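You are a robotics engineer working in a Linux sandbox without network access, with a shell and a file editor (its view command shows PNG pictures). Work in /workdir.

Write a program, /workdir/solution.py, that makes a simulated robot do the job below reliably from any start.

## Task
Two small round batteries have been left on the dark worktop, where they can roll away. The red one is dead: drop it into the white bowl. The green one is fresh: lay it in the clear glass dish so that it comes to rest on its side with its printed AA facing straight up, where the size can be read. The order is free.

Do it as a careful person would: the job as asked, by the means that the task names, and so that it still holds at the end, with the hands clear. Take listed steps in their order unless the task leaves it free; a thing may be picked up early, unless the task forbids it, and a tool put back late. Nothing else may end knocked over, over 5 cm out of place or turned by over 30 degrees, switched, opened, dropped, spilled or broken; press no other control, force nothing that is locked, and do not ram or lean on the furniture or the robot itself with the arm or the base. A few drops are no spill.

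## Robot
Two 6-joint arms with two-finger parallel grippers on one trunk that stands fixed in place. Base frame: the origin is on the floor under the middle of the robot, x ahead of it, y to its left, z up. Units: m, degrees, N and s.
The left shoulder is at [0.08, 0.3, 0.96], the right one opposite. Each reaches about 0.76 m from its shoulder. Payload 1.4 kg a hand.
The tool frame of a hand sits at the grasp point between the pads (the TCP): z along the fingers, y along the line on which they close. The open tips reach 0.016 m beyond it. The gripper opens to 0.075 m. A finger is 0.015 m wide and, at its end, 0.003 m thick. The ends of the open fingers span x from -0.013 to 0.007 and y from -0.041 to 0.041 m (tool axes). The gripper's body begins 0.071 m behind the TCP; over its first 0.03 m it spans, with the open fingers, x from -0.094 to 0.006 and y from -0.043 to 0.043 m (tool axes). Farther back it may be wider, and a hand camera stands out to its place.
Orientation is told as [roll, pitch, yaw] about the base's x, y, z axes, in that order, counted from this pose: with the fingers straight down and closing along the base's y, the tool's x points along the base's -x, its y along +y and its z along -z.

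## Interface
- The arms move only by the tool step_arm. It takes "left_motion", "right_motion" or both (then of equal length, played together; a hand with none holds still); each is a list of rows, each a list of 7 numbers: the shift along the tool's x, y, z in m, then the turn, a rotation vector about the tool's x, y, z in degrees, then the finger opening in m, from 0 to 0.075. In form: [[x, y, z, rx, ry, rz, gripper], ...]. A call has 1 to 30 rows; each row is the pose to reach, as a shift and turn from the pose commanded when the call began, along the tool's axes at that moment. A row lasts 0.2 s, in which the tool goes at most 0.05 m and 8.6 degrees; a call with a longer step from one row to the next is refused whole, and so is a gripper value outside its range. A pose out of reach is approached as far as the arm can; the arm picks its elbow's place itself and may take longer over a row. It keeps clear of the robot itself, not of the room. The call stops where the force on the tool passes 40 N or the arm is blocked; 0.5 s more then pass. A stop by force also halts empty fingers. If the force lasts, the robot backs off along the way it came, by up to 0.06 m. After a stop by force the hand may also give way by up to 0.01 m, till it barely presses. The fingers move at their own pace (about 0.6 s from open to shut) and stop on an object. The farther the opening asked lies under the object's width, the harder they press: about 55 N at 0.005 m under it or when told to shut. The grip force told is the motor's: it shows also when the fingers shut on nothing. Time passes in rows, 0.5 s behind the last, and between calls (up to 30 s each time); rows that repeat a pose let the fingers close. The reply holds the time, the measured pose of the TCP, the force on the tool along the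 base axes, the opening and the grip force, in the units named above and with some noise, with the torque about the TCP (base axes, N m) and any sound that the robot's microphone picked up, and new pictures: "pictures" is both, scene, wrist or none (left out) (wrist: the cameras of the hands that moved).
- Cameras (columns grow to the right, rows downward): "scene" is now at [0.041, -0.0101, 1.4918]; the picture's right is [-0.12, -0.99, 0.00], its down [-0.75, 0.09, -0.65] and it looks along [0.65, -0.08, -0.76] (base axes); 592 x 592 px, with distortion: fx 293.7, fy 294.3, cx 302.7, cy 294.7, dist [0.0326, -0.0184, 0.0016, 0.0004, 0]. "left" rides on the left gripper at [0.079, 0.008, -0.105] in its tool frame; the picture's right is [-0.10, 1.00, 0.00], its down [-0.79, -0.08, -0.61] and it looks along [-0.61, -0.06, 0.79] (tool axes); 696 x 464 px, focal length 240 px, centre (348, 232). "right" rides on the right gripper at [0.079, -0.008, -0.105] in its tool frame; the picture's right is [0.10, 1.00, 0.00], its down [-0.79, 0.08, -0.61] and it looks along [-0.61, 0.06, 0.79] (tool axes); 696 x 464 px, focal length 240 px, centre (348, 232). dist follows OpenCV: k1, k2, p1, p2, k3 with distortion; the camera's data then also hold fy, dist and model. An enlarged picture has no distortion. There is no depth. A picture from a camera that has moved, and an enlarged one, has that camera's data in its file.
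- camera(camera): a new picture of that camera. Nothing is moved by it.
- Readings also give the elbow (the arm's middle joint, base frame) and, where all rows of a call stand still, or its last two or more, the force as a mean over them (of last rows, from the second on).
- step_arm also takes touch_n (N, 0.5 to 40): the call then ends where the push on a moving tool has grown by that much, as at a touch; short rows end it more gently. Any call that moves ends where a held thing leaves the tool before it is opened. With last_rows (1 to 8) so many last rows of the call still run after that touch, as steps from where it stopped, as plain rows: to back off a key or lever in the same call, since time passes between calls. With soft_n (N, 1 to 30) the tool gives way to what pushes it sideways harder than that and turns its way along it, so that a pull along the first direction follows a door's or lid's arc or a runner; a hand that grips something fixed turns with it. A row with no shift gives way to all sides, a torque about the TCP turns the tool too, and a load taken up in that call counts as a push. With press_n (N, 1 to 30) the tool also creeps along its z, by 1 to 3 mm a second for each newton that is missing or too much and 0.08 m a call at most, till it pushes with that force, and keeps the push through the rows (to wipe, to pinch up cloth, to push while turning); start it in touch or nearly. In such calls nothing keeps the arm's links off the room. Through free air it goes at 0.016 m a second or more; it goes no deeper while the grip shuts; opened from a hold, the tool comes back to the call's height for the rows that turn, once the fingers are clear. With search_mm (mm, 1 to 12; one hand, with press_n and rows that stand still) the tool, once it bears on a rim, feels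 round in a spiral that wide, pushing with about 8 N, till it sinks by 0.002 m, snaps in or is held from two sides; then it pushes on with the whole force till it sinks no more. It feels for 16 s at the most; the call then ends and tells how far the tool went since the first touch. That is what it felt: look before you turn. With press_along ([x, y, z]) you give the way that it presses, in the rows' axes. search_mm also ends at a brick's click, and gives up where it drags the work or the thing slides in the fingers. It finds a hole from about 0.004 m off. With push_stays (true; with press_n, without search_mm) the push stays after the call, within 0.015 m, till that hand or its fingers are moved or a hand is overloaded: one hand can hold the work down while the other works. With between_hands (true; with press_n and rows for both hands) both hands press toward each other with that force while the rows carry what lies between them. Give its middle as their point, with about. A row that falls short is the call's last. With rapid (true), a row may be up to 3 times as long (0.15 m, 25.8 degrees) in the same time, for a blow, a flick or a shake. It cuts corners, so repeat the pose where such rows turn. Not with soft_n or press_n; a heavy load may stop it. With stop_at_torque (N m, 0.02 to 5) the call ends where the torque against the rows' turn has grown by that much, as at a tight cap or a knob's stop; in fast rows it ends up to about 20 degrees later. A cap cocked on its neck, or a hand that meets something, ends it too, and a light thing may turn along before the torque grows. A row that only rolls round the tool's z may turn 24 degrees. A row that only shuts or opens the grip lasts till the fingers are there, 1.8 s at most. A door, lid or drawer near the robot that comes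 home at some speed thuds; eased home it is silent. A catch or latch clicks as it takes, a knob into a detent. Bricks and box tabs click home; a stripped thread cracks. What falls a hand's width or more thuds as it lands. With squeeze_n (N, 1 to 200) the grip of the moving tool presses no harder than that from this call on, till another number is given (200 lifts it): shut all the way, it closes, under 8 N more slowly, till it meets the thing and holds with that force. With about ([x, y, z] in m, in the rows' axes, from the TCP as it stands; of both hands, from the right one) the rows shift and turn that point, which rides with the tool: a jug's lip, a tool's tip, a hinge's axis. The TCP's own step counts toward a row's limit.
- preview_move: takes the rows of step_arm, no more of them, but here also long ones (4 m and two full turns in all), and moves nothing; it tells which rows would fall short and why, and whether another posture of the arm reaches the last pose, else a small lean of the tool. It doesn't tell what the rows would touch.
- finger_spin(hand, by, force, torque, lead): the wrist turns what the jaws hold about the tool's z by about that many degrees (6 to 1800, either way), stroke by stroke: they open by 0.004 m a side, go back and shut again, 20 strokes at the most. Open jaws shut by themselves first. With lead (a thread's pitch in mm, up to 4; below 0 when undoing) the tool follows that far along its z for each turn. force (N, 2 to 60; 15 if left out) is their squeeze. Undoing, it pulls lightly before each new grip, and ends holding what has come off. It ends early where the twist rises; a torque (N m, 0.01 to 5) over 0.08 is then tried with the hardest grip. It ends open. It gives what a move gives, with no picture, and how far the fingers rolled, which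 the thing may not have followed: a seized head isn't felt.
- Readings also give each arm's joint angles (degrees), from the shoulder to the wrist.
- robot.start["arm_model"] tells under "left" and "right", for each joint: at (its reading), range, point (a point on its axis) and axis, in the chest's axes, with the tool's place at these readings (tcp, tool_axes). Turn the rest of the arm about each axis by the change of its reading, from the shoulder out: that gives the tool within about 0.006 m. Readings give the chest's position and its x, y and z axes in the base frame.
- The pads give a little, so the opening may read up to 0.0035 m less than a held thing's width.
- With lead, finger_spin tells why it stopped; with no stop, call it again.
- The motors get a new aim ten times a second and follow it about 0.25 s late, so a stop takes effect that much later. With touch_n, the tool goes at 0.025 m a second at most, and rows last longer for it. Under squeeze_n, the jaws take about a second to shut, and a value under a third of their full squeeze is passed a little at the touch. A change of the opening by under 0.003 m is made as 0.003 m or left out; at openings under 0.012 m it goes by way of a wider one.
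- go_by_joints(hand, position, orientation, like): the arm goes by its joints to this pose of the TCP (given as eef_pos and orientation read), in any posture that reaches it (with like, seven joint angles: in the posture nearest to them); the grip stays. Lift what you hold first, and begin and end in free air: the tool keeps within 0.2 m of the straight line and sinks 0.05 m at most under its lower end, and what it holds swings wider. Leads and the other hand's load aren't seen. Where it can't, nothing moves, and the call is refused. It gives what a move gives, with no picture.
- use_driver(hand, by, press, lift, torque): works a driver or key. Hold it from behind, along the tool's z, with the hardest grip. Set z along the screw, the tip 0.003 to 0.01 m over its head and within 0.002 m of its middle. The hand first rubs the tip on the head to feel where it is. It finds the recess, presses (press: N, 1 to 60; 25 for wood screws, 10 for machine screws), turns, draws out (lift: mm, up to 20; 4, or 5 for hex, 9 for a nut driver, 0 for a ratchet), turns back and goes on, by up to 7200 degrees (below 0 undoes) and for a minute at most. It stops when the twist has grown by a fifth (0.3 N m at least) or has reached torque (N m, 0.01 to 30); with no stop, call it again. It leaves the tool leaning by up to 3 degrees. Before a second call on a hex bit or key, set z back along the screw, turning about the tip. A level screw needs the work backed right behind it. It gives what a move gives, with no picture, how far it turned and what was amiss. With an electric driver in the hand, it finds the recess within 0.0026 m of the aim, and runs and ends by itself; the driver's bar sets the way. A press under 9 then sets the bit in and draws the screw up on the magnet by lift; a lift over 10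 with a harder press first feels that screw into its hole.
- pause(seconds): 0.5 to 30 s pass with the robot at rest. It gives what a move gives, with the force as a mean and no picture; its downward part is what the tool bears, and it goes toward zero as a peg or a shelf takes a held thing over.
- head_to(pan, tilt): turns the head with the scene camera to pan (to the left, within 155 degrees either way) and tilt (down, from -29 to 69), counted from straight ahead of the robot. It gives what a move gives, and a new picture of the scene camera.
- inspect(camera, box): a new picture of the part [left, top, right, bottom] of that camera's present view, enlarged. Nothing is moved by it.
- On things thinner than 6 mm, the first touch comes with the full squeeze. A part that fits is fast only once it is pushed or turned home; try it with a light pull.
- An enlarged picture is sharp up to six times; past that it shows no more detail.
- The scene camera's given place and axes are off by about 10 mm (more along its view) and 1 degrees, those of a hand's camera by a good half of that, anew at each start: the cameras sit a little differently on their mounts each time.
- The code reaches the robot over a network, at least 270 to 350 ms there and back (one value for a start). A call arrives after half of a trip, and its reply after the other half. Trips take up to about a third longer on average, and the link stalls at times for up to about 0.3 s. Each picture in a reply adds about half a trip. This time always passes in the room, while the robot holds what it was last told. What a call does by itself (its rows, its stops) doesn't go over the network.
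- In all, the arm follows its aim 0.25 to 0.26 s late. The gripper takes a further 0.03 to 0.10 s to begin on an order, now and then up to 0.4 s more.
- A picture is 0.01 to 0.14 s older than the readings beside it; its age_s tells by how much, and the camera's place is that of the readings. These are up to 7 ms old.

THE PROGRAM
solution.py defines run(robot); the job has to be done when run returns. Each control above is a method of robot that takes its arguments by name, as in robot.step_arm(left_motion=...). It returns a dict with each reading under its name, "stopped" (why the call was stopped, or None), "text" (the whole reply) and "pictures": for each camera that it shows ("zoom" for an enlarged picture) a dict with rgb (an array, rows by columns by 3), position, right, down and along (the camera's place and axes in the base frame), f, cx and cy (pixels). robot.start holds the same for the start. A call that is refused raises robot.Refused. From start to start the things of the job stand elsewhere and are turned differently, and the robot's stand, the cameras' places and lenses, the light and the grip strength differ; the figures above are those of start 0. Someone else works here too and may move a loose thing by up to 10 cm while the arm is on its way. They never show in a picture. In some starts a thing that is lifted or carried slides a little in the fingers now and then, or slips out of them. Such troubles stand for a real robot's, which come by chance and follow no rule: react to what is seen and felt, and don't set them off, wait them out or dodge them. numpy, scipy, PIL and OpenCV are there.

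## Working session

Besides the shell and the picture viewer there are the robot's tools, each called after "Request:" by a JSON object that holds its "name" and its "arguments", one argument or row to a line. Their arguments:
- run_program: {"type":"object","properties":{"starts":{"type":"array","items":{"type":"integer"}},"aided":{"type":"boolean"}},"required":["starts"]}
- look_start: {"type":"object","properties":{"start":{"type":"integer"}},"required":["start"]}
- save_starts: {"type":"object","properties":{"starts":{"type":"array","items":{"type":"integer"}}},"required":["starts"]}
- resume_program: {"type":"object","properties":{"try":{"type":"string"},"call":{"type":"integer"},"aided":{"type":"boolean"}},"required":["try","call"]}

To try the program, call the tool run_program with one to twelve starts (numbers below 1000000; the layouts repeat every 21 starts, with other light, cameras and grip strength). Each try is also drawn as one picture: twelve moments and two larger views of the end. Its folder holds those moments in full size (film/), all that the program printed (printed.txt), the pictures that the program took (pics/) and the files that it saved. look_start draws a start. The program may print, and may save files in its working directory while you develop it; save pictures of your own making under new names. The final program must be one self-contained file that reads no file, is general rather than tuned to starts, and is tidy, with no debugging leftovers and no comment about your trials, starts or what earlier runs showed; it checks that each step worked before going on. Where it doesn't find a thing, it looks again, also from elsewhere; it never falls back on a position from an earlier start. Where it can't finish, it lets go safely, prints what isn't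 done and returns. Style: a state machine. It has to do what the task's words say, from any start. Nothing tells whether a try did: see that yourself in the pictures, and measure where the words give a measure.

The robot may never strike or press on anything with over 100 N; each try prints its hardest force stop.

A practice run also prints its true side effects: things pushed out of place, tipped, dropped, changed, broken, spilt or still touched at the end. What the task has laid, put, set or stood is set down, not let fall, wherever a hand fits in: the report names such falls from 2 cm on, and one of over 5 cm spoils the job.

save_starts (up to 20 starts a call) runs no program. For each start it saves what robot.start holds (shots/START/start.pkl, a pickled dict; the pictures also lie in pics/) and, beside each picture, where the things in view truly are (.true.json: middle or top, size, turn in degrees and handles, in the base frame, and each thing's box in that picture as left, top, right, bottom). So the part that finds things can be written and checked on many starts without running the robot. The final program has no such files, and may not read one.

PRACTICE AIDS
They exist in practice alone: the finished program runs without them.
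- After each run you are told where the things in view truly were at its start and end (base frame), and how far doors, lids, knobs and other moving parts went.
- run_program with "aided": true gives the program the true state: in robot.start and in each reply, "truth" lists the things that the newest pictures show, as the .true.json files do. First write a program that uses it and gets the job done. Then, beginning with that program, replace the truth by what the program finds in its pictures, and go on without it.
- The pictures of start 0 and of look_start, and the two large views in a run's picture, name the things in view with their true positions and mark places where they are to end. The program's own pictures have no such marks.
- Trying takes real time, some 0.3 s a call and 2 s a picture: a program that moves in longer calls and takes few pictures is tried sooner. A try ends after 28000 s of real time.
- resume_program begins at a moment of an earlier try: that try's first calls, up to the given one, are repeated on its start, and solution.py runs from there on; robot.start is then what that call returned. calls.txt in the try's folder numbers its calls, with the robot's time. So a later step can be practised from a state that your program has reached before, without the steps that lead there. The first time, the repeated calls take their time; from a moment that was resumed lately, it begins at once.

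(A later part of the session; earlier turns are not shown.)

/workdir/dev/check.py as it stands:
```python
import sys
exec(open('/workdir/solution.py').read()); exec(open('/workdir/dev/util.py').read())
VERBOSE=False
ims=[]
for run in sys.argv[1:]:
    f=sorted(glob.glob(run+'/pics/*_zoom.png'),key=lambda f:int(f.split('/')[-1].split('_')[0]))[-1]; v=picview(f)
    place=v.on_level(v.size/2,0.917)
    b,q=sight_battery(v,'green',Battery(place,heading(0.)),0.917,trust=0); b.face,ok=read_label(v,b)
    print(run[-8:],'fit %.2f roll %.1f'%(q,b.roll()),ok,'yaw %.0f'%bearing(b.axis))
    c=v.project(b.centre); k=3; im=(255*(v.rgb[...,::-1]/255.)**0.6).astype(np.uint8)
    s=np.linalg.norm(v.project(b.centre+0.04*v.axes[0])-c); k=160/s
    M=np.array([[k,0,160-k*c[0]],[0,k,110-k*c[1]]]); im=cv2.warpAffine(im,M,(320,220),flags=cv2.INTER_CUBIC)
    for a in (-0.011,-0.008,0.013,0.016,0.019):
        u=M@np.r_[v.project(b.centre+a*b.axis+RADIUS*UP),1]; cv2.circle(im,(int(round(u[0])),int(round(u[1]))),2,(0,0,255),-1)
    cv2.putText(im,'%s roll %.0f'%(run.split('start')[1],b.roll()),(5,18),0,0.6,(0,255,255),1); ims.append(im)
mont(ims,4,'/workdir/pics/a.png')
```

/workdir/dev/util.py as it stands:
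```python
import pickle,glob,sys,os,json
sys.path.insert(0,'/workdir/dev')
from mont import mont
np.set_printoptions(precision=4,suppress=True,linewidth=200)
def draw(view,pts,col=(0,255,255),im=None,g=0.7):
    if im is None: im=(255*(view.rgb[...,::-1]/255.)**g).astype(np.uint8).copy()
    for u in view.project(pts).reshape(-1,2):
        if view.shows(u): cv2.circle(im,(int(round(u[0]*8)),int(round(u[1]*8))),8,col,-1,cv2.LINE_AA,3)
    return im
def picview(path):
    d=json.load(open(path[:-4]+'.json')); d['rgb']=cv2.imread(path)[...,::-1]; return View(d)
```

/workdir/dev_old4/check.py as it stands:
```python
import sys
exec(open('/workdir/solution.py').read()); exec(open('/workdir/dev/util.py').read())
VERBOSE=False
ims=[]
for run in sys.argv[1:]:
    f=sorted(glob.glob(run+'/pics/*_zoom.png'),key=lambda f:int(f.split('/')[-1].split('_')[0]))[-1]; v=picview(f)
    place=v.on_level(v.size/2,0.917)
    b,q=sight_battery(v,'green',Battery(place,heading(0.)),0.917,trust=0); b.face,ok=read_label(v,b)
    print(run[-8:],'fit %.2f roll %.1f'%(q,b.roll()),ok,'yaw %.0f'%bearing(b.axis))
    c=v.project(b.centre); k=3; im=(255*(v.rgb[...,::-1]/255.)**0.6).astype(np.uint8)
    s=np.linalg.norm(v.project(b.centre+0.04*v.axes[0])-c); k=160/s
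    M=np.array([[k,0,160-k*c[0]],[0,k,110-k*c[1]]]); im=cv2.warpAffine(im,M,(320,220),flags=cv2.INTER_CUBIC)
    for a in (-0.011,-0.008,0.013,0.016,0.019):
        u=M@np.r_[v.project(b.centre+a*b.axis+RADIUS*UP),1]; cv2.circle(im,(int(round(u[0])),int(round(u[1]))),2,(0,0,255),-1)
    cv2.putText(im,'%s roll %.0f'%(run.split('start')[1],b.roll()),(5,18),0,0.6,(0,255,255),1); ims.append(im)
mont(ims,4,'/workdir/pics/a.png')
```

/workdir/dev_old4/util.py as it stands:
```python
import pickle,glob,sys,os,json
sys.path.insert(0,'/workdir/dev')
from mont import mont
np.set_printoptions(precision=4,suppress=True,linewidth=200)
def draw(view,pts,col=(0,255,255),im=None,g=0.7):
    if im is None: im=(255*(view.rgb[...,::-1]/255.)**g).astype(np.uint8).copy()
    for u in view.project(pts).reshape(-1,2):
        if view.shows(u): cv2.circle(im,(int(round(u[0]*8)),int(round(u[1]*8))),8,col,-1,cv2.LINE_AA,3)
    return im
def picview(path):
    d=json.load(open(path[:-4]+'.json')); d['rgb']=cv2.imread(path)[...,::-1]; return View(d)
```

Request:
{"name": "run_program", "arguments": {
  "starts": [717,718,719,720,722,723,724,726,728,731,732,734]
}}

```text
start 717: the program ran to its end; ended at 388 s after 167 calls; force stops 0; side effects: none; picture: runs/038_start717/film.png
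truly, at the start (base frame, m): aa battery middle [0.439, 0.058, 0.912], turned 58.0 degrees; glass dish top [0.486, -0.189, 0.91], turned 147.0 degrees; aa battery middle [0.603, 0.15, 0.912], turned -36.0 degrees; bowl top [0.516, 0.284, 0.912], turned 140.0 degrees; glass dish middle [0.486, -0.189, 0.928], turned 147.0 degrees; white breakfast bowl middle [0.516, 0.284, 0.936], turned 140.0 degrees; coffee tally sheet middle [0.56, -0.425, 0.905], its own corners [[0.421, -0.325, 0.905], [0.429, -0.535, 0.905], [0.699, -0.525, 0.905], [0.691, -0.315, 0.906]], 100% lying open; pen middle [0.578, -0.399, 0.909], turned -165.0 degrees; red onion middle [0.497, -0.617, 0.963], turned -50.0 degrees; red onion middle [0.464, -0.662, 0.947], turned 155.0 degrees; yellow onion middle [0.564, -0.619, 0.946], turned -81.0 degrees; cutlery drawer middle [0.618, 0.035, 0.792], slid to 0.0 (shut 0.0, open 0.44); red onion middle [0.525, -0.658, 0.938], turned -7.0 degrees; drip grid middle [0.723, -0.225, 0.925], turned -90.0 degrees; mild coffee pod middle [0.667, -0.062, 0.922], turned 176.0 degrees; snack bar middle [0.445, -0.62, 0.629], turned -88.0 degrees
truly, at the end (base frame, m): aa battery middle [0.461, -0.185, 0.917], turned -89.0 degrees; glass dish top [0.486, -0.189, 0.91], turned 147.0 degrees; aa battery middle [0.522, 0.281, 0.919], turned 1.0 degrees; bowl top [0.516, 0.284, 0.912], turned 141.0 degrees; red onion middle [0.497, -0.617, 0.963], turned -50.0 degrees; red onion middle [0.464, -0.662, 0.947], turned 155.0 degrees; red onion middle [0.463, -0.709, 0.986], turned -152.0 degrees; white breakfast bowl middle [0.516, 0.284, 0.936], turned 141.0 degrees; coffee tally sheet middle [0.56, -0.425, 0.905], its own corners [[0.421, -0.325, 0.905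], [0.429, -0.535, 0.905], [0.699, -0.525, 0.905], [0.691, -0.315, 0.906]], 100% lying open; red onion middle [0.525, -0.658, 0.938], turned -7.0 degrees; red onion middle [0.526, -0.694, 0.985], turned 141.0 degrees; yellow onion middle [0.442, -0.74, 0.939], turned -176.0 degrees; yellow onion middle [0.564, -0.619, 0.946], turned -81.0 degrees; pen middle [0.578, -0.399, 0.909], turned -165.0 degrees; red onion middle [0.498, -0.709, 0.937], turned -118.0 degrees; red onion middle [0.413, -0.789, 0.947], turned -106.0 degrees
truly, parts that move: cutlery drawer slides from 0 (shut) to 440 (open) mm: 0 at the start, 0 to 0 on the way, 0 at the end; pod chamber lid turns from 0 (shut) to 85 (open) degrees: -0 at the start, -0 to -0 on the way, -0 at the end; large cup key slides from 0 (shut) to 3 (open) mm: -0 at the start, -0 to -0 on the way, -0 at the end; oven temperature dial turns from 0 (shut) to 260 (open) degrees: -0 at the start, -0 to -0 on the way, -0 at the end; small cup key slides from 0 (shut) to 3 (open) mm: -0 at the start, -0 to -0 on the way, -0 at the end; pan drawer slides from 0 (shut) to 440 (open) mm: 0 at the start, 0 to 0 on the way, 0 at the end

start 718: the program ran to its end; ended at 340 s after 156 calls; force stops 0; side effects: none; picture: runs/038_start718/film.png
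truly, at the start (base frame, m): aa battery middle [0.506, -0.014, 0.912], turned -177.0 degrees; glass dish top [0.434, -0.17, 0.91], turned -90.0 degrees; aa battery middle [0.449, 0.086, 0.912], turned -165.0 degrees; bowl top [0.598, 0.124, 0.912], turned -84.0 degrees; glass dish middle [0.434, -0.17, 0.928], turned -90.0 degrees; coffee tally sheet middle [0.56, -0.475, 0.905], its own corners [[0.421, -0.375, 0.905], [0.429, -0.585, 0.905], [0.699, -0.575, 0.905], [0.691, -0.365, 0.906]], 100% lying open; pen middle [0.578, -0.449, 0.909], turned -165.0 degrees; white breakfast bowl middle [0.598, 0.124, 0.936], turned -84.0 degrees; oven temperature dial middle [0.369, 0.63, 0.805], turned to -0.0 degrees (shut 0.0, open 260.0); red onion middle [0.497, -0.667, 0.963], turned -50.0 degrees; red onion middle [0.464, -0.712, 0.947], turned 155.0 degrees; yellow onion middle [0.564, -0.669, 0.946], turned -81.0 degrees; red onion middle [0.525, -0.708, 0.938], turned -7.0 degrees; snack bar middle [0.445, -0.67, 0.629], turned -88.0 degrees; red onion middle [0.463, -0.759, 0.986], turned -152.0 degrees; snack bar middle [0.445, -0.669, 0.609], turned -90.0 degrees
truly, at the end (base frame, m): aa battery middle [0.416, -0.171, 0.917], turned -88.0 degrees; glass dish top [0.434, -0.17, 0.91], turned -90.0 degrees; aa battery middle [0.593, 0.124, 0.919], turned 165.0 degrees; bowl top [0.598, 0.124, 0.912], turned -84.0 degrees; red onion middle [0.497, -0.667, 0.963], turned -50.0 degrees; coffee tally sheet middle [0.56, -0.475, 0.905], its own corners [[0.421, -0.375, 0.905], [0.429, -0.585, 0.905], [0.699, -0.575, 0.905], [0.691, -0.365, 0.906]], 100% lying open; red onion middle [0.464, -0.712, 0.947], turned 155.0 degrees; pen middle [0.578, -0.449,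 0.909], turned -165.0 degrees; oven temperature dial middle [0.369, 0.63, 0.805], turned to -0.0 degrees (shut 0.0, open 260.0); glass dish middle [0.434, -0.17, 0.928], turned -90.0 degrees; red onion middle [0.463, -0.759, 0.986], turned -152.0 degrees; yellow onion middle [0.564, -0.669, 0.946], turned -81.0 degrees; red onion middle [0.525, -0.708, 0.938], turned -7.0 degrees; red onion middle [0.526, -0.744, 0.985], turned 141.0 degrees; yellow onion middle [0.442, -0.79, 0.939], turned -176.0 degrees; red onion middle [0.498, -0.759, 0.937], turned -118.0 degrees
truly, parts that move: oven temperature dial turns from 0 (shut) to 260 (open) degrees: -0 at the start, -0 to -0 on the way, -0 at the end; pod chamber lid turns from 0 (shut) to 85 (open) degrees: -0 at the start, -0 to -0 on the way, -0 at the end; small cup key slides from 0 (shut) to 3 (open) mm: -0 at the start, -0 to -0 on the way, -0 at the end; large cup key slides from 0 (shut) to 3 (open) mm: -0 at the start, -0 to -0 on the way, -0 at the end; cutlery drawer slides from 0 (shut) to 440 (open) mm: 0 at the start, 0 to 0 on the way, 0 at the end; pan drawer slides from 0 (shut) to 440 (open) mm: 0 at the start, 0 to 0 on the way, 0 at the end

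start 719: the program ran to its end; ended at 388 s after 177 calls; force stops 0; side effects: none; picture: runs/038_start719/film.png
truly, at the start (base frame, m): aa battery middle [0.52, 0.069, 0.912], turned 97.0 degrees; glass dish top [0.391, -0.175, 0.91], turned 136.0 degrees; aa battery middle [0.427, 0.06, 0.912], turned -165.0 degrees; bowl top [0.357, 0.184, 0.912], turned -3.0 degrees; white breakfast bowl middle [0.357, 0.184, 0.936], turned -3.0 degrees; red onion middle [0.447, -0.617, 0.963], turned -50.0 degrees; red onion middle [0.414, -0.662, 0.947], turned 155.0 degrees; red onion middle [0.413, -0.709, 0.986], turned -152.0 degrees; coffee tally sheet middle [0.51, -0.425, 0.905], its own corners [[0.371, -0.325, 0.905], [0.379, -0.535, 0.905], [0.649, -0.525, 0.905], [0.641, -0.315, 0.906]], 100% lying open; red onion middle [0.475, -0.658, 0.938], turned -7.0 degrees; yellow onion middle [0.392, -0.74, 0.939], turned -176.0 degrees; yellow onion middle [0.514, -0.619, 0.946], turned -81.0 degrees; pen middle [0.528, -0.399, 0.909], turned -165.0 degrees; red onion middle [0.476, -0.694, 0.985], turned 141.0 degrees; red onion middle [0.448, -0.709, 0.937], turned -118.0 degrees; glass dish middle [0.391, -0.175, 0.928], turned 136.0 degrees
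truly, at the end (base frame, m): aa battery middle [0.395, -0.19, 0.917], turned 31.0 degrees; glass dish top [0.391, -0.175, 0.91], turned 136.0 degrees; aa battery middle [0.357, 0.187, 0.919], turned -104.0 degrees; bowl top [0.357, 0.184, 0.912], turned -3.0 degrees; red onion middle [0.447, -0.617, 0.963], turned -50.0 degrees; red onion middle [0.414, -0.662, 0.947], turned 155.0 degrees; red onion middle [0.413, -0.709, 0.986], turned -152.0 degrees; coffee tally sheet middle [0.51, -0.425, 0.905], its own corners [[0.371, -0.325, 0.905], [0.379, -0.535, 0.905], [0.649, -0.525, 0.905], [0.641, -0.315, 0.906]], 100% lying open; red onion middle [0.475, -0.658, 0.938], turned -7.0 degrees; red onion middle [0.476, -0.694, 0.985], turned 141.0 degrees; yellow onion middle [0.514, -0.619, 0.946], turned -81.0 degrees; pen middle [0.528, -0.399, 0.909], turned -165.0 degrees; yellow onion middle [0.392, -0.74, 0.939], turned -176.0 degrees; white breakfast bowl middle [0.357, 0.184, 0.936], turned -3.0 degrees; red onion middle [0.448, -0.709, 0.937], turned -118.0 degrees; glass dish middle [0.391, -0.175, 0.928], turned 136.0 degrees
truly, parts that move: pod chamber lid turns from 0 (shut) to 85 (open) degrees: -0 at the start, -0 to -0 on the way, -0 at the end; oven temperature dial turns from 0 (shut) to 260 (open) degrees: -0 at the start, -0 to -0 on the way, -0 at the end; large cup key slides from 0 (shut) to 3 (open) mm: -0 at the start, -0 to -0 on the way, -0 at the end; small cup key slides from 0 (shut) to 3 (open) mm: -0 at the start, -0 to -0 on the way, -0 at the end; cutlery drawer slides from 0 (shut) to 440 (open) mm: 0 at the start, 0 to 0 on the way, 0 at the end

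start 720: the program ran to its end; ended at 539 s after 248 calls; force stops 0; side effects: none; picture: runs/038_start720/film.png
truly, at the start (base frame, m): aa battery middle [0.474, -0.017, 0.912], turned 111.0 degrees; glass dish top [0.425, -0.242, 0.91], turned -66.0 degrees; aa battery middle [0.576, 0.039, 0.912], turned -120.0 degrees; bowl top [0.468, 0.178, 0.912], turned -60.0 degrees; white breakfast bowl middle [0.468, 0.178, 0.936], turned -60.0 degrees; red onion middle [0.447, -0.667, 0.963], turned -50.0 degrees; coffee tally sheet middle [0.51, -0.475, 0.905], its own corners [[0.371, -0.375, 0.905], [0.379, -0.585, 0.905], [0.649, -0.575, 0.905], [0.641, -0.365, 0.906]], 100% lying open; glass dish middle [0.425, -0.242, 0.928], turned -66.0 degrees; red onion middle [0.414, -0.712, 0.947], turned 155.0 degrees; pen middle [0.528, -0.449, 0.909], turned -165.0 degrees; red onion middle [0.413, -0.759, 0.986], turned -152.0 degrees; red onion middle [0.475, -0.708, 0.938], turned -7.0 degrees; yellow onion middle [0.514, -0.669, 0.946], turned -81.0 degrees; red onion middle [0.476, -0.744, 0.985], turned 141.0 degrees; yellow onion middle [0.392, -0.79, 0.939], turned -176.0 degrees; red onion middle [0.448, -0.759, 0.937], turned -118.0 degrees
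truly, at the end (base frame, m): aa battery middle [0.448, -0.243, 0.917], turned 91.0 degrees; glass dish top [0.425, -0.242, 0.91], turned -66.0 degrees; aa battery middle [0.486, 0.178, 0.919], turned -91.0 degrees; bowl top [0.468, 0.178, 0.912], turned -60.0 degrees; red onion middle [0.447, -0.667, 0.963], turned -50.0 degrees; coffee tally sheet middle [0.51, -0.475, 0.905], its own corners [[0.371, -0.375, 0.905], [0.379, -0.585, 0.905], [0.649, -0.575, 0.905], [0.641, -0.365, 0.906]], 100% lying open; red onion middle [0.414, -0.712, 0.947], turned 155.0 degrees; glass dish middle [0.425, -0.242, 0.928], turned -66.0 degrees; pen middle [0.528, -0.449, 0.909], turned -165.0 degrees; red onion middle [0.413, -0.759, 0.986], turned -152.0 degrees; yellow onion middle [0.514, -0.669, 0.946], turned -81.0 degrees; red onion middle [0.475, -0.708, 0.938], turned -7.0 degrees; red onion middle [0.476, -0.744, 0.985], turned 141.0 degrees; white breakfast bowl middle [0.468, 0.178, 0.936], turned -60.0 degrees; oven temperature dial middle [0.319, 0.63, 0.805], turned to -0.0 degrees (shut 0.0, open 260.0); red onion middle [0.448, -0.759, 0.937], turned -118.0 degrees
truly, parts that move: oven temperature dial turns from 0 (shut) to 260 (open) degrees: -0 at the start, -0 to -0 on the way, -0 at the end; pod chamber lid turns from 0 (shut) to 85 (open) degrees: -0 at the start, -0 to -0 on the way, -0 at the end; small cup key slides from 0 (shut) to 3 (open) mm: -0 at the start, -0 to -0 on the way, -0 at the end; cutlery drawer slides from 0 (shut) to 440 (open) mm: 0 at the start, 0 to 0 on the way, 0 at the end

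start 722: the program ran to its end; ended at 301 s after 142 calls; force stops 0; side effects: none; picture: runs/038_start722/film.png
truly, at the start (base frame, m): aa battery middle [0.545, 0.012, 0.912], turned 155.0 degrees; glass dish top [0.431, -0.216, 0.91], turned -25.0 degrees; aa battery middle [0.471, -0.004, 0.912], turned 130.0 degrees; bowl top [0.391, 0.125, 0.912], turned 96.0 degrees; white breakfast bowl middle [0.391, 0.125, 0.936], turned 96.0 degrees; coffee tally sheet middle [0.51, -0.525, 0.905], its own corners [[0.371, -0.425, 0.905], [0.379, -0.635, 0.905], [0.649, -0.625, 0.905], [0.641, -0.415, 0.906]], 100% lying open; pen middle [0.528, -0.499, 0.909], turned -165.0 degrees; red onion middle [0.447, -0.717, 0.963], turned -50.0 degrees; glass dish middle [0.431, -0.216, 0.928], turned -25.0 degrees; red onion middle [0.414, -0.762, 0.947], turned 155.0 degrees; oven temperature dial middle [0.319, 0.58, 0.805], turned to -0.0 degrees (shut 0.0, open 260.0); yellow onion middle [0.514, -0.719, 0.946], turned -81.0 degrees; red onion middle [0.413, -0.809, 0.986], turned -152.0 degrees; red onion middle [0.475, -0.758, 0.938], turned -7.0 degrees; red onion middle [0.476, -0.794, 0.985], turned 141.0 degrees; red onion middle [0.448, -0.809, 0.937], turned -118.0 degrees
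truly, at the end (base frame, m): aa battery middle [0.449, -0.213, 0.917], turned 89.0 degrees; glass dish top [0.431, -0.216, 0.91], turned -25.0 degrees; aa battery middle [0.385, 0.127, 0.919], turned 134.0 degrees; bowl top [0.391, 0.125, 0.912], turned 96.0 degrees; oven temperature dial middle [0.319, 0.58, 0.805], turned to -0.0 degrees (shut 0.0, open 260.0); coffee tally sheet middle [0.51, -0.525, 0.905], its own corners [[0.371, -0.425, 0.905], [0.379, -0.635, 0.905], [0.649, -0.625, 0.905], [0.641, -0.415, 0.906]], 100% lying open; glass dish middle [0.431, -0.216, 0.928], turned -25.0 degrees; pen middle [0.528, -0.499, 0.909], turned -165.0 degrees; red onion middle [0.447, -0.717, 0.963], turned -50.0 degrees; red onion middle [0.414, -0.762, 0.947], turned 155.0 degrees; white breakfast bowl middle [0.391, 0.125, 0.936], turned 96.0 degrees; yellow onion middle [0.514, -0.719, 0.946], turned -81.0 degrees; red onion middle [0.476, -0.794, 0.985], turned 141.0 degrees
truly, parts that move: oven temperature dial turns from 0 (shut) to 260 (open) degrees: -0 at the start, -0 to -0 on the way, -0 at the end; pod chamber lid turns from 0 (shut) to 85 (open) degrees: -0 at the start, -0 to -0 on the way, -0 at the end; small cup key slides from 0 (shut) to 3 (open) mm: -0 at the start, -0 to -0 on the way, -0 at the end; cutlery drawer slides from 0 (shut) to 440 (open) mm: 0 at the start, 0 to 0 on the way, 0 at the end

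start 723: the program ran to its end; ended at 291 s after 130 calls; force stops 0; side effects: none; picture: runs/038_start723/film.png
truly, at the start (base frame, m): aa battery middle [0.463, 0.005, 0.912], turned -35.0 degrees; glass dish top [0.483, -0.25, 0.91], turned 150.0 degrees; aa battery middle [0.586, -0.009, 0.912], turned 119.0 degrees; bowl top [0.483, 0.195, 0.912], turned 145.0 degrees; glass dish middle [0.483, -0.25, 0.928], turned 150.0 degrees; white breakfast bowl middle [0.483, 0.195, 0.936], turned 145.0 degrees; oven temperature dial middle [0.369, 0.63, 0.805], turned to -0.0 degrees (shut 0.0, open 260.0); coffee tally sheet middle [0.56, -0.475, 0.905], its own corners [[0.421, -0.375, 0.905], [0.429, -0.585, 0.905], [0.699, -0.575, 0.905], [0.691, -0.365, 0.906]], 100% lying open; pen middle [0.578, -0.449, 0.909], turned -165.0 degrees; mild coffee pod middle [0.667, -0.112, 0.922], turned 176.0 degrees; cutlery drawer middle [0.618, -0.015, 0.792], slid to 0.0 (shut 0.0, open 0.44); mild coffee pod middle [0.666, -0.057, 0.922], turned 178.0 degrees; drip grid middle [0.723, -0.275, 0.925], turned -90.0 degrees; long coffee pod middle [0.724, -0.112, 0.922], turned 178.0 degrees
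truly, at the end (base frame, m): aa battery middle [0.484, -0.247, 0.917], turned -90.0 degrees; glass dish top [0.483, -0.25, 0.91], turned 150.0 degrees; aa battery middle [0.472, 0.195, 0.919], turned 166.0 degrees; bowl top [0.483, 0.195, 0.912], turned 145.0 degrees; red onion middle [0.497, -0.667, 0.963], turned -50.0 degrees; red onion middle [0.464, -0.712, 0.947], turned 155.0 degrees; coffee tally sheet middle [0.56, -0.475, 0.905], its own corners [[0.421, -0.375, 0.905], [0.429, -0.585, 0.905], [0.699, -0.575, 0.905], [0.691, -0.365, 0.906]], 100% lying open; red onion middle [0.463, -0.759, 0.986], turned -152.0 degrees; glass dish middle [0.483, -0.25, 0.928], turned 150.0 degrees; oven temperature dial middle [0.369, 0.63, 0.805], turned to -0.0 degrees (shut 0.0, open 260.0); pen middle [0.578, -0.449, 0.909], turned -165.0 degrees; red onion middle [0.525, -0.708, 0.938], turned -7.0 degrees; white breakfast bowl middle [0.483, 0.195, 0.936], turned 145.0 degrees; yellow onion middle [0.564, -0.669, 0.946], turned -81.0 degrees; red onion middle [0.526, -0.744, 0.985], turned 141.0 degrees; yellow onion middle [0.442, -0.79, 0.939], turned -176.0 degrees
truly, parts that move: oven temperature dial turns from 0 (shut) to 260 (open) degrees: -0 at the start, -0 to -0 on the way, -0 at the end; cutlery drawer slides from 0 (shut) to 440 (open) mm: 0 at the start, 0 to 0 on the way, 0 at the end; pod chamber lid turns from 0 (shut) to 85 (open) degrees: -0 at the start, -0 to -0 on the way, -0 at the end; small cup key slides from 0 (shut) to 3 (open) mm: -0 at the start, -0 to -0 on the way, -0 at the end; pan drawer slides from 0 (shut) to 440 (open) mm: 0 at the start, 0 to 0 on the way, 0 at the end

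start 724: the program ran to its end; ended at 385 s after 174 calls; force stops 0; side effects: none; picture: runs/038_start724/film.png
truly, at the start (base frame, m): aa battery middle [0.508, 0.073, 0.912], turned -75.0 degrees; glass dish top [0.4, -0.182, 0.91], turned 41.0 degrees; aa battery middle [0.363, 0.184, 0.912], turned 178.0 degrees; bowl top [0.484, 0.265, 0.912], turned 82.0 degrees; white breakfast bowl middle [0.484, 0.265, 0.936], turned 82.0 degrees; red onion middle [0.447, -0.617, 0.963], turned -50.0 degrees; red onion middle [0.414, -0.662, 0.947], turned 155.0 degrees; coffee tally sheet middle [0.51, -0.425, 0.905], its own corners [[0.371, -0.325, 0.905], [0.379, -0.535, 0.905], [0.649, -0.525, 0.905], [0.641, -0.315, 0.906]], 100% lying open; red onion middle [0.413, -0.709, 0.986], turned -152.0 degrees; pen middle [0.528, -0.399, 0.909], turned -165.0 degrees; red onion middle [0.475, -0.658, 0.938], turned -7.0 degrees; yellow onion middle [0.514, -0.619, 0.946], turned -81.0 degrees; glass dish middle [0.4, -0.182, 0.928], turned 41.0 degrees; yellow onion middle [0.392, -0.74, 0.939], turned -176.0 degrees; red onion middle [0.476, -0.694, 0.985], turned 141.0 degrees; red onion middle [0.448, -0.709, 0.937], turned -118.0 degrees
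truly, at the end (base frame, m): aa battery middle [0.372, -0.169, 0.917], turned -89.0 degrees; glass dish top [0.4, -0.182, 0.91], turned 41.0 degrees; aa battery middle [0.481, 0.261, 0.919], turned 177.0 degrees; bowl top [0.484, 0.265, 0.912], turned 82.0 degrees; red onion middle [0.447, -0.617, 0.963], turned -50.0 degrees; coffee tally sheet middle [0.51, -0.425, 0.905], its own corners [[0.371, -0.325, 0.905], [0.379, -0.535, 0.905], [0.649, -0.525, 0.905], [0.641, -0.315, 0.906]], 100% lying open; red onion middle [0.414, -0.662, 0.947], turned 155.0 degrees; pen middle [0.528, -0.399, 0.909], turned -165.0 degrees; red onion middle [0.413, -0.709, 0.986], turned -152.0 degrees; white breakfast bowl middle [0.484, 0.265, 0.936], turned 82.0 degrees; glass dish middle [0.4, -0.182, 0.928], turned 41.0 degrees; yellow onion middle [0.514, -0.619, 0.946], turned -81.0 degrees; red onion middle [0.475, -0.658, 0.938], turned -7.0 degrees; red onion middle [0.476, -0.694, 0.985], turned 141.0 degrees; red onion middle [0.448, -0.709, 0.937], turned -118.0 degrees; yellow onion middle [0.392, -0.74, 0.939], turned -176.0 degrees
truly, parts that move: pod chamber lid turns from 0 (shut) to 85 (open) degrees: -0 at the start, -0 to -0 on the way, -0 at the end; large cup key slides from 0 (shut) to 3 (open) mm: -0 at the start, -0 to -0 on the way, -0 at the end; small cup key slides from 0 (shut) to 3 (open) mm: -0 at the start, -0 to -0 on the way, -0 at the end; oven temperature dial turns from 0 (shut) to 260 (open) degrees: -0 at the start, -0 to -0 on the way, -0 at the end; cutlery drawer slides from 0 (shut) to 440 (open) mm: 0 at the start, 0 to 0 on the way, 0 at the end

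start 726: the program ran to its end; ended at 701 s after 314 calls; force stops 0; side effects: none; picture: runs/038_start726/film.png
truly, at the start (base frame, m): aa battery middle [0.469, 0.098, 0.912], turned 15.0 degrees; glass dish top [0.488, -0.306, 0.91], turned -58.0 degrees; aa battery middle [0.476, -0.018, 0.912], turned -145.0 degrees; bowl top [0.47, 0.221, 0.912], turned 28.0 degrees; white breakfast bowl middle [0.47, 0.221, 0.936], turned 28.0 degrees; coffee tally sheet middle [0.51, -0.475, 0.905], its own corners [[0.371, -0.375, 0.905], [0.379, -0.585, 0.905], [0.649, -0.575, 0.905], [0.641, -0.365, 0.906]], 100% lying open; red onion middle [0.447, -0.667, 0.963], turned -50.0 degrees; glass dish middle [0.488, -0.306, 0.928], turned -58.0 degrees; red onion middle [0.414, -0.712, 0.947], turned 155.0 degrees; pen middle [0.528, -0.449, 0.909], turned -165.0 degrees; red onion middle [0.413, -0.759, 0.986], turned -152.0 degrees; red onion middle [0.475, -0.708, 0.938], turned -7.0 degrees; yellow onion middle [0.514, -0.669, 0.946], turned -81.0 degrees; red onion middle [0.476, -0.744, 0.985], turned 141.0 degrees; yellow onion middle [0.392, -0.79, 0.939], turned -176.0 degrees; red onion middle [0.448, -0.759, 0.937], turned -118.0 degrees
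truly, at the end (base frame, m): aa battery middle [0.483, -0.306, 0.917], turned -94.0 degrees; glass dish top [0.488, -0.306, 0.91], turned -58.0 degrees; aa battery middle [0.472, 0.232, 0.919], turned -14.0 degrees; bowl top [0.47, 0.221, 0.912], turned 28.0 degrees; red onion middle [0.447, -0.667, 0.963], turned -50.0 degrees; coffee tally sheet middle [0.51, -0.475, 0.905], its own corners [[0.371, -0.375, 0.905], [0.379, -0.585, 0.905], [0.649, -0.575, 0.905], [0.641, -0.365, 0.906]], 100% lying open; glass dish middle [0.488, -0.306, 0.928], turned -58.0 degrees; pen middle [0.528, -0.449, 0.909], turned -165.0 degrees; red onion middle [0.414, -0.712, 0.947], turned 155.0 degrees; red onion middle [0.413, -0.759, 0.986], turned -152.0 degrees; yellow onion middle [0.514, -0.669, 0.946], turned -81.0 degrees; oven temperature dial middle [0.319, 0.63, 0.805], turned to -0.0 degrees (shut 0.0, open 260.0); red onion middle [0.476, -0.744, 0.985], turned 141.0 degrees; white breakfast bowl middle [0.47, 0.221, 0.936], turned 28.0 degrees; yellow onion middle [0.392, -0.79, 0.939], turned -176.0 degrees; red onion middle [0.54, -0.739, 0.986], turned -103.0 degrees
truly, parts that move: oven temperature dial turns from 0 (shut) to 260 (open) degrees: -0 at the start, -0 to -0 on the way, -0 at the end; pod chamber lid turns from 0 (shut) to 85 (open) degrees: -0 at the start, -0 to -0 on the way, -0 at the end; small cup key slides from 0 (shut) to 3 (open) mm: -0 at the start, -0 to -0 on the way, -0 at the end; cutlery drawer slides from 0 (shut) to 440 (open) mm: 0 at the start, 0 to 0 on the way, 0 at the end; pan drawer slides from 0 (shut) to 440 (open) mm: 0 at the start, 0 to 0 on the way, 0 at the end; large cup key slides from 0 (shut) to 3 (open) mm: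 -0 at the start, -0 to -0 on the way, -0 at the end

start 728: the program ran to its end; ended at 420 s after 207 calls; force stops 0; side effects: none; picture: runs/038_start728/film.png
truly, at the start (base frame, m): aa battery middle [0.517, -0.068, 0.912], turned -45.0 degrees; glass dish top [0.602, -0.292, 0.91], turned -7.0 degrees; aa battery middle [0.588, -0.081, 0.912], turned 18.0 degrees; bowl top [0.572, 0.135, 0.912], turned -82.0 degrees; glass dish middle [0.602, -0.292, 0.928], turned -7.0 degrees; white breakfast bowl middle [0.572, 0.135, 0.936], turned -82.0 degrees; oven temperature dial middle [0.469, 0.53, 0.805], turned to -0.0 degrees (shut 0.0, open 260.0); cutlery drawer middle [0.718, -0.115, 0.792], slid to 0.0 (shut 0.0, open 0.44); mild coffee pod middle [0.767, -0.212, 0.922], turned 176.0 degrees; pen middle [0.678, -0.549, 0.909], turned -165.0 degrees; coffee tally sheet middle [0.66, -0.575, 0.905], its own corners [[0.521, -0.475, 0.905], [0.529, -0.685, 0.905], [0.799, -0.675, 0.905], [0.791, -0.465, 0.906]], 100% lying open; mild coffee pod middle [0.766, -0.157, 0.922], turned 178.0 degrees; drip grid middle [0.823, -0.375, 0.925], turned -90.0 degrees; long coffee pod middle [0.824, -0.212, 0.922], turned 178.0 degrees
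truly, at the end (base frame, m): aa battery middle [0.617, -0.286, 0.917], turned -90.0 degrees; glass dish top [0.602, -0.292, 0.91], turned -7.0 degrees; aa battery middle [0.557, 0.143, 0.919], turned 68.0 degrees; bowl top [0.572, 0.135, 0.912], turned -82.0 degrees; oven temperature dial middle [0.469, 0.53, 0.805], turned to -0.0 degrees (shut 0.0, open 260.0); glass dish middle [0.602, -0.292, 0.928], turned -7.0 degrees
truly, parts that move: oven temperature dial turns from 0 (shut) to 260 (open) degrees: -0 at the start, -0 to -0 on the way, -0 at the end; cutlery drawer slides from 0 (shut) to 440 (open) mm: 0 at the start, 0 to 0 on the way, 0 at the end; pod chamber lid turns from 0 (shut) to 85 (open) degrees: -0 at the start, -0 to -0 on the way, -0 at the end; pan drawer slides from 0 (shut) to 440 (open) mm: 0 at the start, 0 to 0 on the way, 0 at the end; small cup key slides from 0 (shut) to 3 (open) mm: -0 at the start, -0 to -0 on the way, -0 at the end

start 731: the program ran to its end; ended at 303 s after 133 calls; force stops 0; side effects: none; picture: runs/038_start731/film.png
truly, at the start (base frame, m): aa battery middle [0.439, 0.028, 0.912], turned 15.0 degrees; glass dish top [0.545, -0.272, 0.91], turned 78.0 degrees; aa battery middle [0.484, -0.034, 0.912], turned -164.0 degrees; bowl top [0.503, 0.21, 0.912], turned -10.0 degrees; white breakfast bowl middle [0.503, 0.21, 0.936], turned -10.0 degrees; glass dish middle [0.545, -0.272, 0.928], turned 78.0 degrees; coffee tally sheet middle [0.56, -0.475, 0.905], its own corners [[0.421, -0.375, 0.905], [0.429, -0.585, 0.905], [0.699, -0.575, 0.905], [0.691, -0.365, 0.906]], 100% lying open; pen middle [0.578, -0.449, 0.909], turned -165.0 degrees; oven temperature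 dial middle [0.369, 0.63, 0.805], turned to -0.0 degrees (shut 0.0, open 260.0); mild coffee pod middle [0.667, -0.112, 0.922], turned 176.0 degrees; red onion middle [0.497, -0.667, 0.963], turned -50.0 degrees; drip grid middle [0.723, -0.275, 0.925], turned -90.0 degrees; cutlery drawer middle [0.618, -0.015, 0.792], slid to 0.0 (shut 0.0, open 0.44); mild coffee pod middle [0.666, -0.057, 0.922], turned 178.0 degrees; yellow onion middle [0.564, -0.669, 0.946], turned -81.0 degrees
truly, at the end (base frame, m): aa battery middle [0.508, -0.253, 0.917], turned -95.0 degrees; glass dish top [0.542, -0.268, 0.91], turned 76.0 degrees; aa battery middle [0.509, 0.2, 0.919], turned -101.0 degrees; bowl top [0.503, 0.21, 0.912], turned -10.0 degrees; red onion middle [0.497, -0.667, 0.963], turned -50.0 degrees; coffee tally sheet middle [0.56, -0.475, 0.905], its own corners [[0.421, -0.375, 0.905], [0.429, -0.585, 0.905], [0.699, -0.575, 0.905], [0.691, -0.365, 0.906]], 100% lying open; white breakfast bowl middle [0.503, 0.21, 0.936], turned -10.0 degrees; red onion middle [0.464, -0.712, 0.947], turned 155.0 degrees; pen middle [0.578, -0.449, 0.909], turned -165.0 degrees; glass dish middle [0.542, -0.268, 0.928], turned 76.0 degrees; oven temperature dial middle [0.369, 0.63, 0.805], turned to -0.0 degrees (shut 0.0, open 260.0); red onion middle [0.463, -0.759, 0.986], turned -152.0 degrees; yellow onion middle [0.564, -0.669, 0.946], turned -81.0 degrees; red onion middle [0.525, -0.708, 0.938], turned -7.0 degrees; red onion middle [0.526, -0.744, 0.985], turned 141.0 degrees; red onion middle [0.498, -0.759, 0.937], turned -118.0 degrees
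truly, parts that move: oven temperature dial turns from 0 (shut) to 260 (open) degrees: -0 at the start, -0 to -0 on the way, -0 at the end; cutlery drawer slides from 0 (shut) to 440 (open) mm: 0 at the start, 0 to 0 on the way, 0 at the end; pod chamber lid turns from 0 (shut) to 85 (open) degrees: -0 at the start, -0 to -0 on the way, -0 at the end; small cup key slides from 0 (shut) to 3 (open) mm: -0 at the start, -0 to -0 on the way, -0 at the end; pan drawer slides from 0 (shut) to 440 (open) mm: 0 at the start, 0 to 0 on the way, 0 at the end; large cup key slides from 0 (shut) to 3 (open) mm: -0 at the start, -0 to -0 on the way, -0 at the end

start 732: the program ran to its end; ended at 309 s after 133 calls; force stops 0; side effects: none; picture: runs/038_start732/film.png
truly, at the start (base frame, m): aa battery middle [0.48, -0.027, 0.912], turned 83.0 degrees; glass dish top [0.549, -0.277, 0.91], turned -21.0 degrees; aa battery middle [0.519, 0.071, 0.912], turned -131.0 degrees; bowl top [0.539, 0.203, 0.912], turned 159.0 degrees; glass dish middle [0.549, -0.277, 0.928], turned -21.0 degrees; white breakfast bowl middle [0.539, 0.203, 0.936], turned 159.0 degrees; coffee tally sheet middle [0.56, -0.475, 0.905], its own corners [[0.421, -0.375, 0.905], [0.429, -0.585, 0.905], [0.699, -0.575, 0.905], [0.691, -0.365, 0.906]], 100% lying open; pen middle [0.578, -0.449, 0.909], turned -165.0 degrees; oven temperature dial middle [0.369, 0.63, 0.805], turned to -0.0 degrees (shut 0.0, open 260.0); mild coffee pod middle [0.667, -0.112, 0.922], turned 176.0 degrees; drip grid middle [0.723, -0.275, 0.925], turned -90.0 degrees; red onion middle [0.497, -0.667, 0.963], turned -50.0 degrees; cutlery drawer middle [0.618, -0.015, 0.792], slid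 to 0.0 (shut 0.0, open 0.44); mild coffee pod middle [0.666, -0.057, 0.922], turned 178.0 degrees; red onion middle [0.464, -0.712, 0.947], turned 155.0 degrees
truly, at the end (base frame, m): aa battery middle [0.573, -0.267, 0.917], turned 91.0 degrees; glass dish top [0.549, -0.277, 0.91], turned -21.0 degrees; aa battery middle [0.533, 0.193, 0.919], turned 164.0 degrees; bowl top [0.539, 0.203, 0.912], turned 159.0 degrees; red onion middle [0.497, -0.667, 0.963], turned -50.0 degrees; coffee tally sheet middle [0.56, -0.475, 0.905], its own corners [[0.421, -0.375, 0.905], [0.429, -0.585, 0.905], [0.699, -0.575, 0.905], [0.691, -0.365, 0.906]], 100% lying open; oven temperature dial middle [0.369, 0.63, 0.805], turned to -0.0 degrees (shut 0.0, open 260.0); red onion middle [0.464, -0.712, 0.947], turned 155.0 degrees; pen middle [0.578, -0.449, 0.909], turned -165.0 degrees; glass dish middle [0.549, -0.277, 0.928], turned -21.0 degrees; red onion middle [0.463, -0.759, 0.986], turned -152.0 degrees; red onion middle [0.525, -0.708, 0.938], turned -7.0 degrees; yellow onion middle [0.564, -0.669, 0.946], turned -81.0 degrees; red onion middle [0.526, -0.744, 0.985], turned 141.0 degrees; white breakfast bowl middle [0.539, 0.203, 0.936], turned 159.0 degrees; red onion middle [0.498, -0.759, 0.937], turned -118.0 degrees
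truly, parts that move: oven temperature dial turns from 0 (shut) to 260 (open) degrees: -0 at the start, -0 to -0 on the way, -0 at the end; cutlery drawer slides from 0 (shut) to 440 (open) mm: 0 at the start, 0 to 0 on the way, 0 at the end; pod chamber lid turns from 0 (shut) to 85 (open) degrees: -0 at the start, -0 to -0 on the way, -0 at the end; small cup key slides from 0 (shut) to 3 (open) mm: -0 at the start, -0 to -0 on the way, -0 at the end; pan drawer slides from 0 (shut) to 440 (open) mm: 0 at the start, 0 to 0 on the way, 0 at the end; large cup key slides from 0 (shut) to 3 (open) mm: -0 at the start, -0 to -0 on the way, -0 at the end

start 734: the program ran to its end; ended at 452 s after 203 calls; force stops 0; side effects: none; picture: runs/038_start734/film.png
truly, at the start (base frame, m): aa battery middle [0.583, -0.062, 0.912], turned -151.0 degrees; glass dish top [0.439, -0.204, 0.91], turned 113.0 degrees; aa battery middle [0.515, -0.019, 0.912], turned -45.0 degrees; bowl top [0.537, 0.242, 0.912], turned -25.0 degrees; glass dish middle [0.439, -0.204, 0.928], turned 113.0 degrees; white breakfast bowl middle [0.537, 0.242, 0.936], turned -25.0 degrees; oven temperature dial middle [0.369, 0.58, 0.805], turned to -0.0 degrees (shut 0.0, open 260.0); coffee tally sheet middle [0.56, -0.525, 0.905], its own corners [[0.421, -0.425, 0.905], [0.429, -0.635, 0.905], [0.699, -0.625, 0.905], [0.691, -0.415, 0.906]], 100% lying open; pen middle [0.578, -0.499, 0.909], turned -165.0 degrees; mild coffee pod middle [0.667, -0.162, 0.922], turned 176.0 degrees; drip grid middle [0.723, -0.325, 0.925], turned -90.0 degrees; yellow onion middle [0.564, -0.719, 0.946], turned -81.0 degrees
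truly, at the end (base frame, m): aa battery middle [0.436, -0.195, 0.917], turned -90.0 degrees; glass dish top [0.439, -0.204, 0.91], turned 113.0 degrees; aa battery middle [0.534, 0.234, 0.919], turned -18.0 degrees; bowl top [0.537, 0.242, 0.912], turned -25.0 degrees; glass dish middle [0.439, -0.204, 0.928], turned 113.0 degrees; oven temperature dial middle [0.369, 0.58, 0.805], turned to -0.0 degrees (shut 0.0, open 260.0); coffee tally sheet middle [0.56, -0.525, 0.905], its own corners [[0.421, -0.425, 0.905], [0.429, -0.635, 0.905], [0.699, -0.625, 0.905], [0.691, -0.415, 0.906]], 100% lying open; pen middle [0.578, -0.499, 0.909], turned -165.0 degrees; red onion middle [0.497, -0.717, 0.963], turned -50.0 degrees; white breakfast bowl middle [0.537, 0.242, 0.936], turned -25.0 degrees; red onion middle [0.464, -0.762, 0.947], turned 155.0 degrees; yellow onion middle [0.564, -0.719, 0.946], turned -81.0 degrees
truly, parts that move: oven temperature dial turns from 0 (shut) to 260 (open) degrees: -0 at the start, -0 to -0 on the way, -0 at the end; pod chamber lid turns from 0 (shut) to 85 (open) degrees: -0 at the start, -0 to -0 on the way, -0 at the end; cutlery drawer slides from 0 (shut) to 440 (open) mm: 0 at the start, 0 to 0 on the way, 0 at the end; small cup key slides from 0 (shut) to 3 (open) mm: -0 at the start, -0 to -0 on the way, -0 at the end; large cup key slides from 0 (shut) to 3 (open) mm: -0 at the start, -0 to -0 on the way, -0 at the end; pan drawer slides from 0 (shut) to 440 (open) mm: 0 at the start, 0 to 0 on the way, 0 at the end
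```

```bash
cd /workdir; python3 dev/check.py runs/038_*; cat runs/038_*/printed.txt; for r in runs/038_*; do echo -n "${r##*start}: stops [$(grep go_by_joints $r/calls.txt | cut -d' ' -f1 | tr '\n' ' ')] surveys $(grep -c head_to $r/calls.txt) | "; done; echo; python3 dev/trace2.py runs/038_*; cmp solution.py runs/038_start717/solution.py && echo same
```

```text
start717 fit 0.68 roll 3.8 True yaw -90
start718 fit 0.70 roll 4.3 True yaw -88
start719 fit 0.91 roll 5.0 True yaw 31
start720 fit 0.79 roll 4.2 True yaw 93
start722 fit 0.96 roll 3.1 True yaw 89
start723 fit 0.70 roll 5.3 True yaw -89
start724 fit 0.98 roll 6.8 True yaw -89
start726 fit 0.89 roll 3.5 True yaw -94
start728 fit 0.89 roll 4.6 True yaw -89
start731 fit 0.80 roll -0.1 True yaw -95
start732 fit 0.93 roll 2.5 True yaw 91
start734 fit 0.96 roll 6.6 True yaw -91
717: stops [70 ] surveys 7 | 718: stops [39 ] surveys 5 | 719: stops [] surveys 6 | 720: stops [] surveys 8 | 722: stops [] surveys 5 | 723: stops [] surveys 5 | 724: stops [79 ] surveys 6 | 726: stops [71 105 206 ] surveys 10 | 728: stops [77 108 ] surveys 6 | 731: stops [] surveys 6 | 732: stops [] surveys 6 | 734: stops [] surveys 7 | 
717 R 014:59,15/-36 > 025:52,11/-27 > 080:53,28/1
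    G 016:44,6/57 r44 > 143:46,3/-15 r35 > 194:46,-17/-90 r4
718 R 014:44,9/-165 > 055:44,8/-165 > 091:58,12/165
    G 016:49,-1/-177 r45 > 143:48,0/-103 r30 > 185:41,-17/-88 r4
719 R 014:42,6/-165 > 068:35,19/-104
    G 016:51,7/97 r46 > 118:42,0/61 r20 > 161:42,0/61 r31 > 207:39,-20/31 r5
720 R 014:57,5/-119 > 071:40,-8/-164 > 083:34,-10/-164 > 140:49,18/-91
    G 016:47,-1/113 r44 > 184:43,-3/122 r124? > 230:40,-8/-164 r61 > 280:45,-24/93 r4
722 R 014:49,-2/130 > 063:40,12/134
    G 016:56,0/154 r46 > 118:45,-23/90 r31 > 167:47,-24/89 r3
723 R 014:59,0/121 > 070:48,20/167
    G 016:47,1/-34 r47 > 112:48,-4/-59 r35 > 155:50,-24/-89 r5
724 R 014:35,19/178 > 056:47,27/177
    G 016:49,8/-76 r47 > 105:49,7/-75 r101 > 152:39,7/-33 r36
726 R 014:46,-2/-146 > 094:46,5/-133 > 132:47,8/-100 > 169:47,7/-86 > 207:47,24/-15
    G 016:46,10/14 r47 > 133:46,10/14 r34 > 242:44,9/49 r34 > 297:40,8/-3 r33 > 349:47,-30/-94 r4
728 R 016:58,-8/17 > 067:53,1/75 > 100:56,14/68
    G 018:51,-7/-45 r47 > 137:54,-8/-58 r-35 > 186:54,-14/-74 r-22 > 239:61,-28/-89 r5
731 R 014:49,-3/-164 > 042:39,-3/-164 > 087:52,21/-101
    G 016:44,4/15 r46 > 157:52,-25/-95 r0
732 R 014:53,7/-131 > 061:55,19/164
    G 016:49,-3/83 r44 > 116:48,-11/122 r30 > 159:59,-27/91 r2
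734 R 014:53,-3/-46 > 072:56,23/-19
    G 016:60,-7/-151 r48 > 129:54,-8/-118 r86 > 181:47,7/-19 r36 > 233:45,-21/-91 r8
same
```

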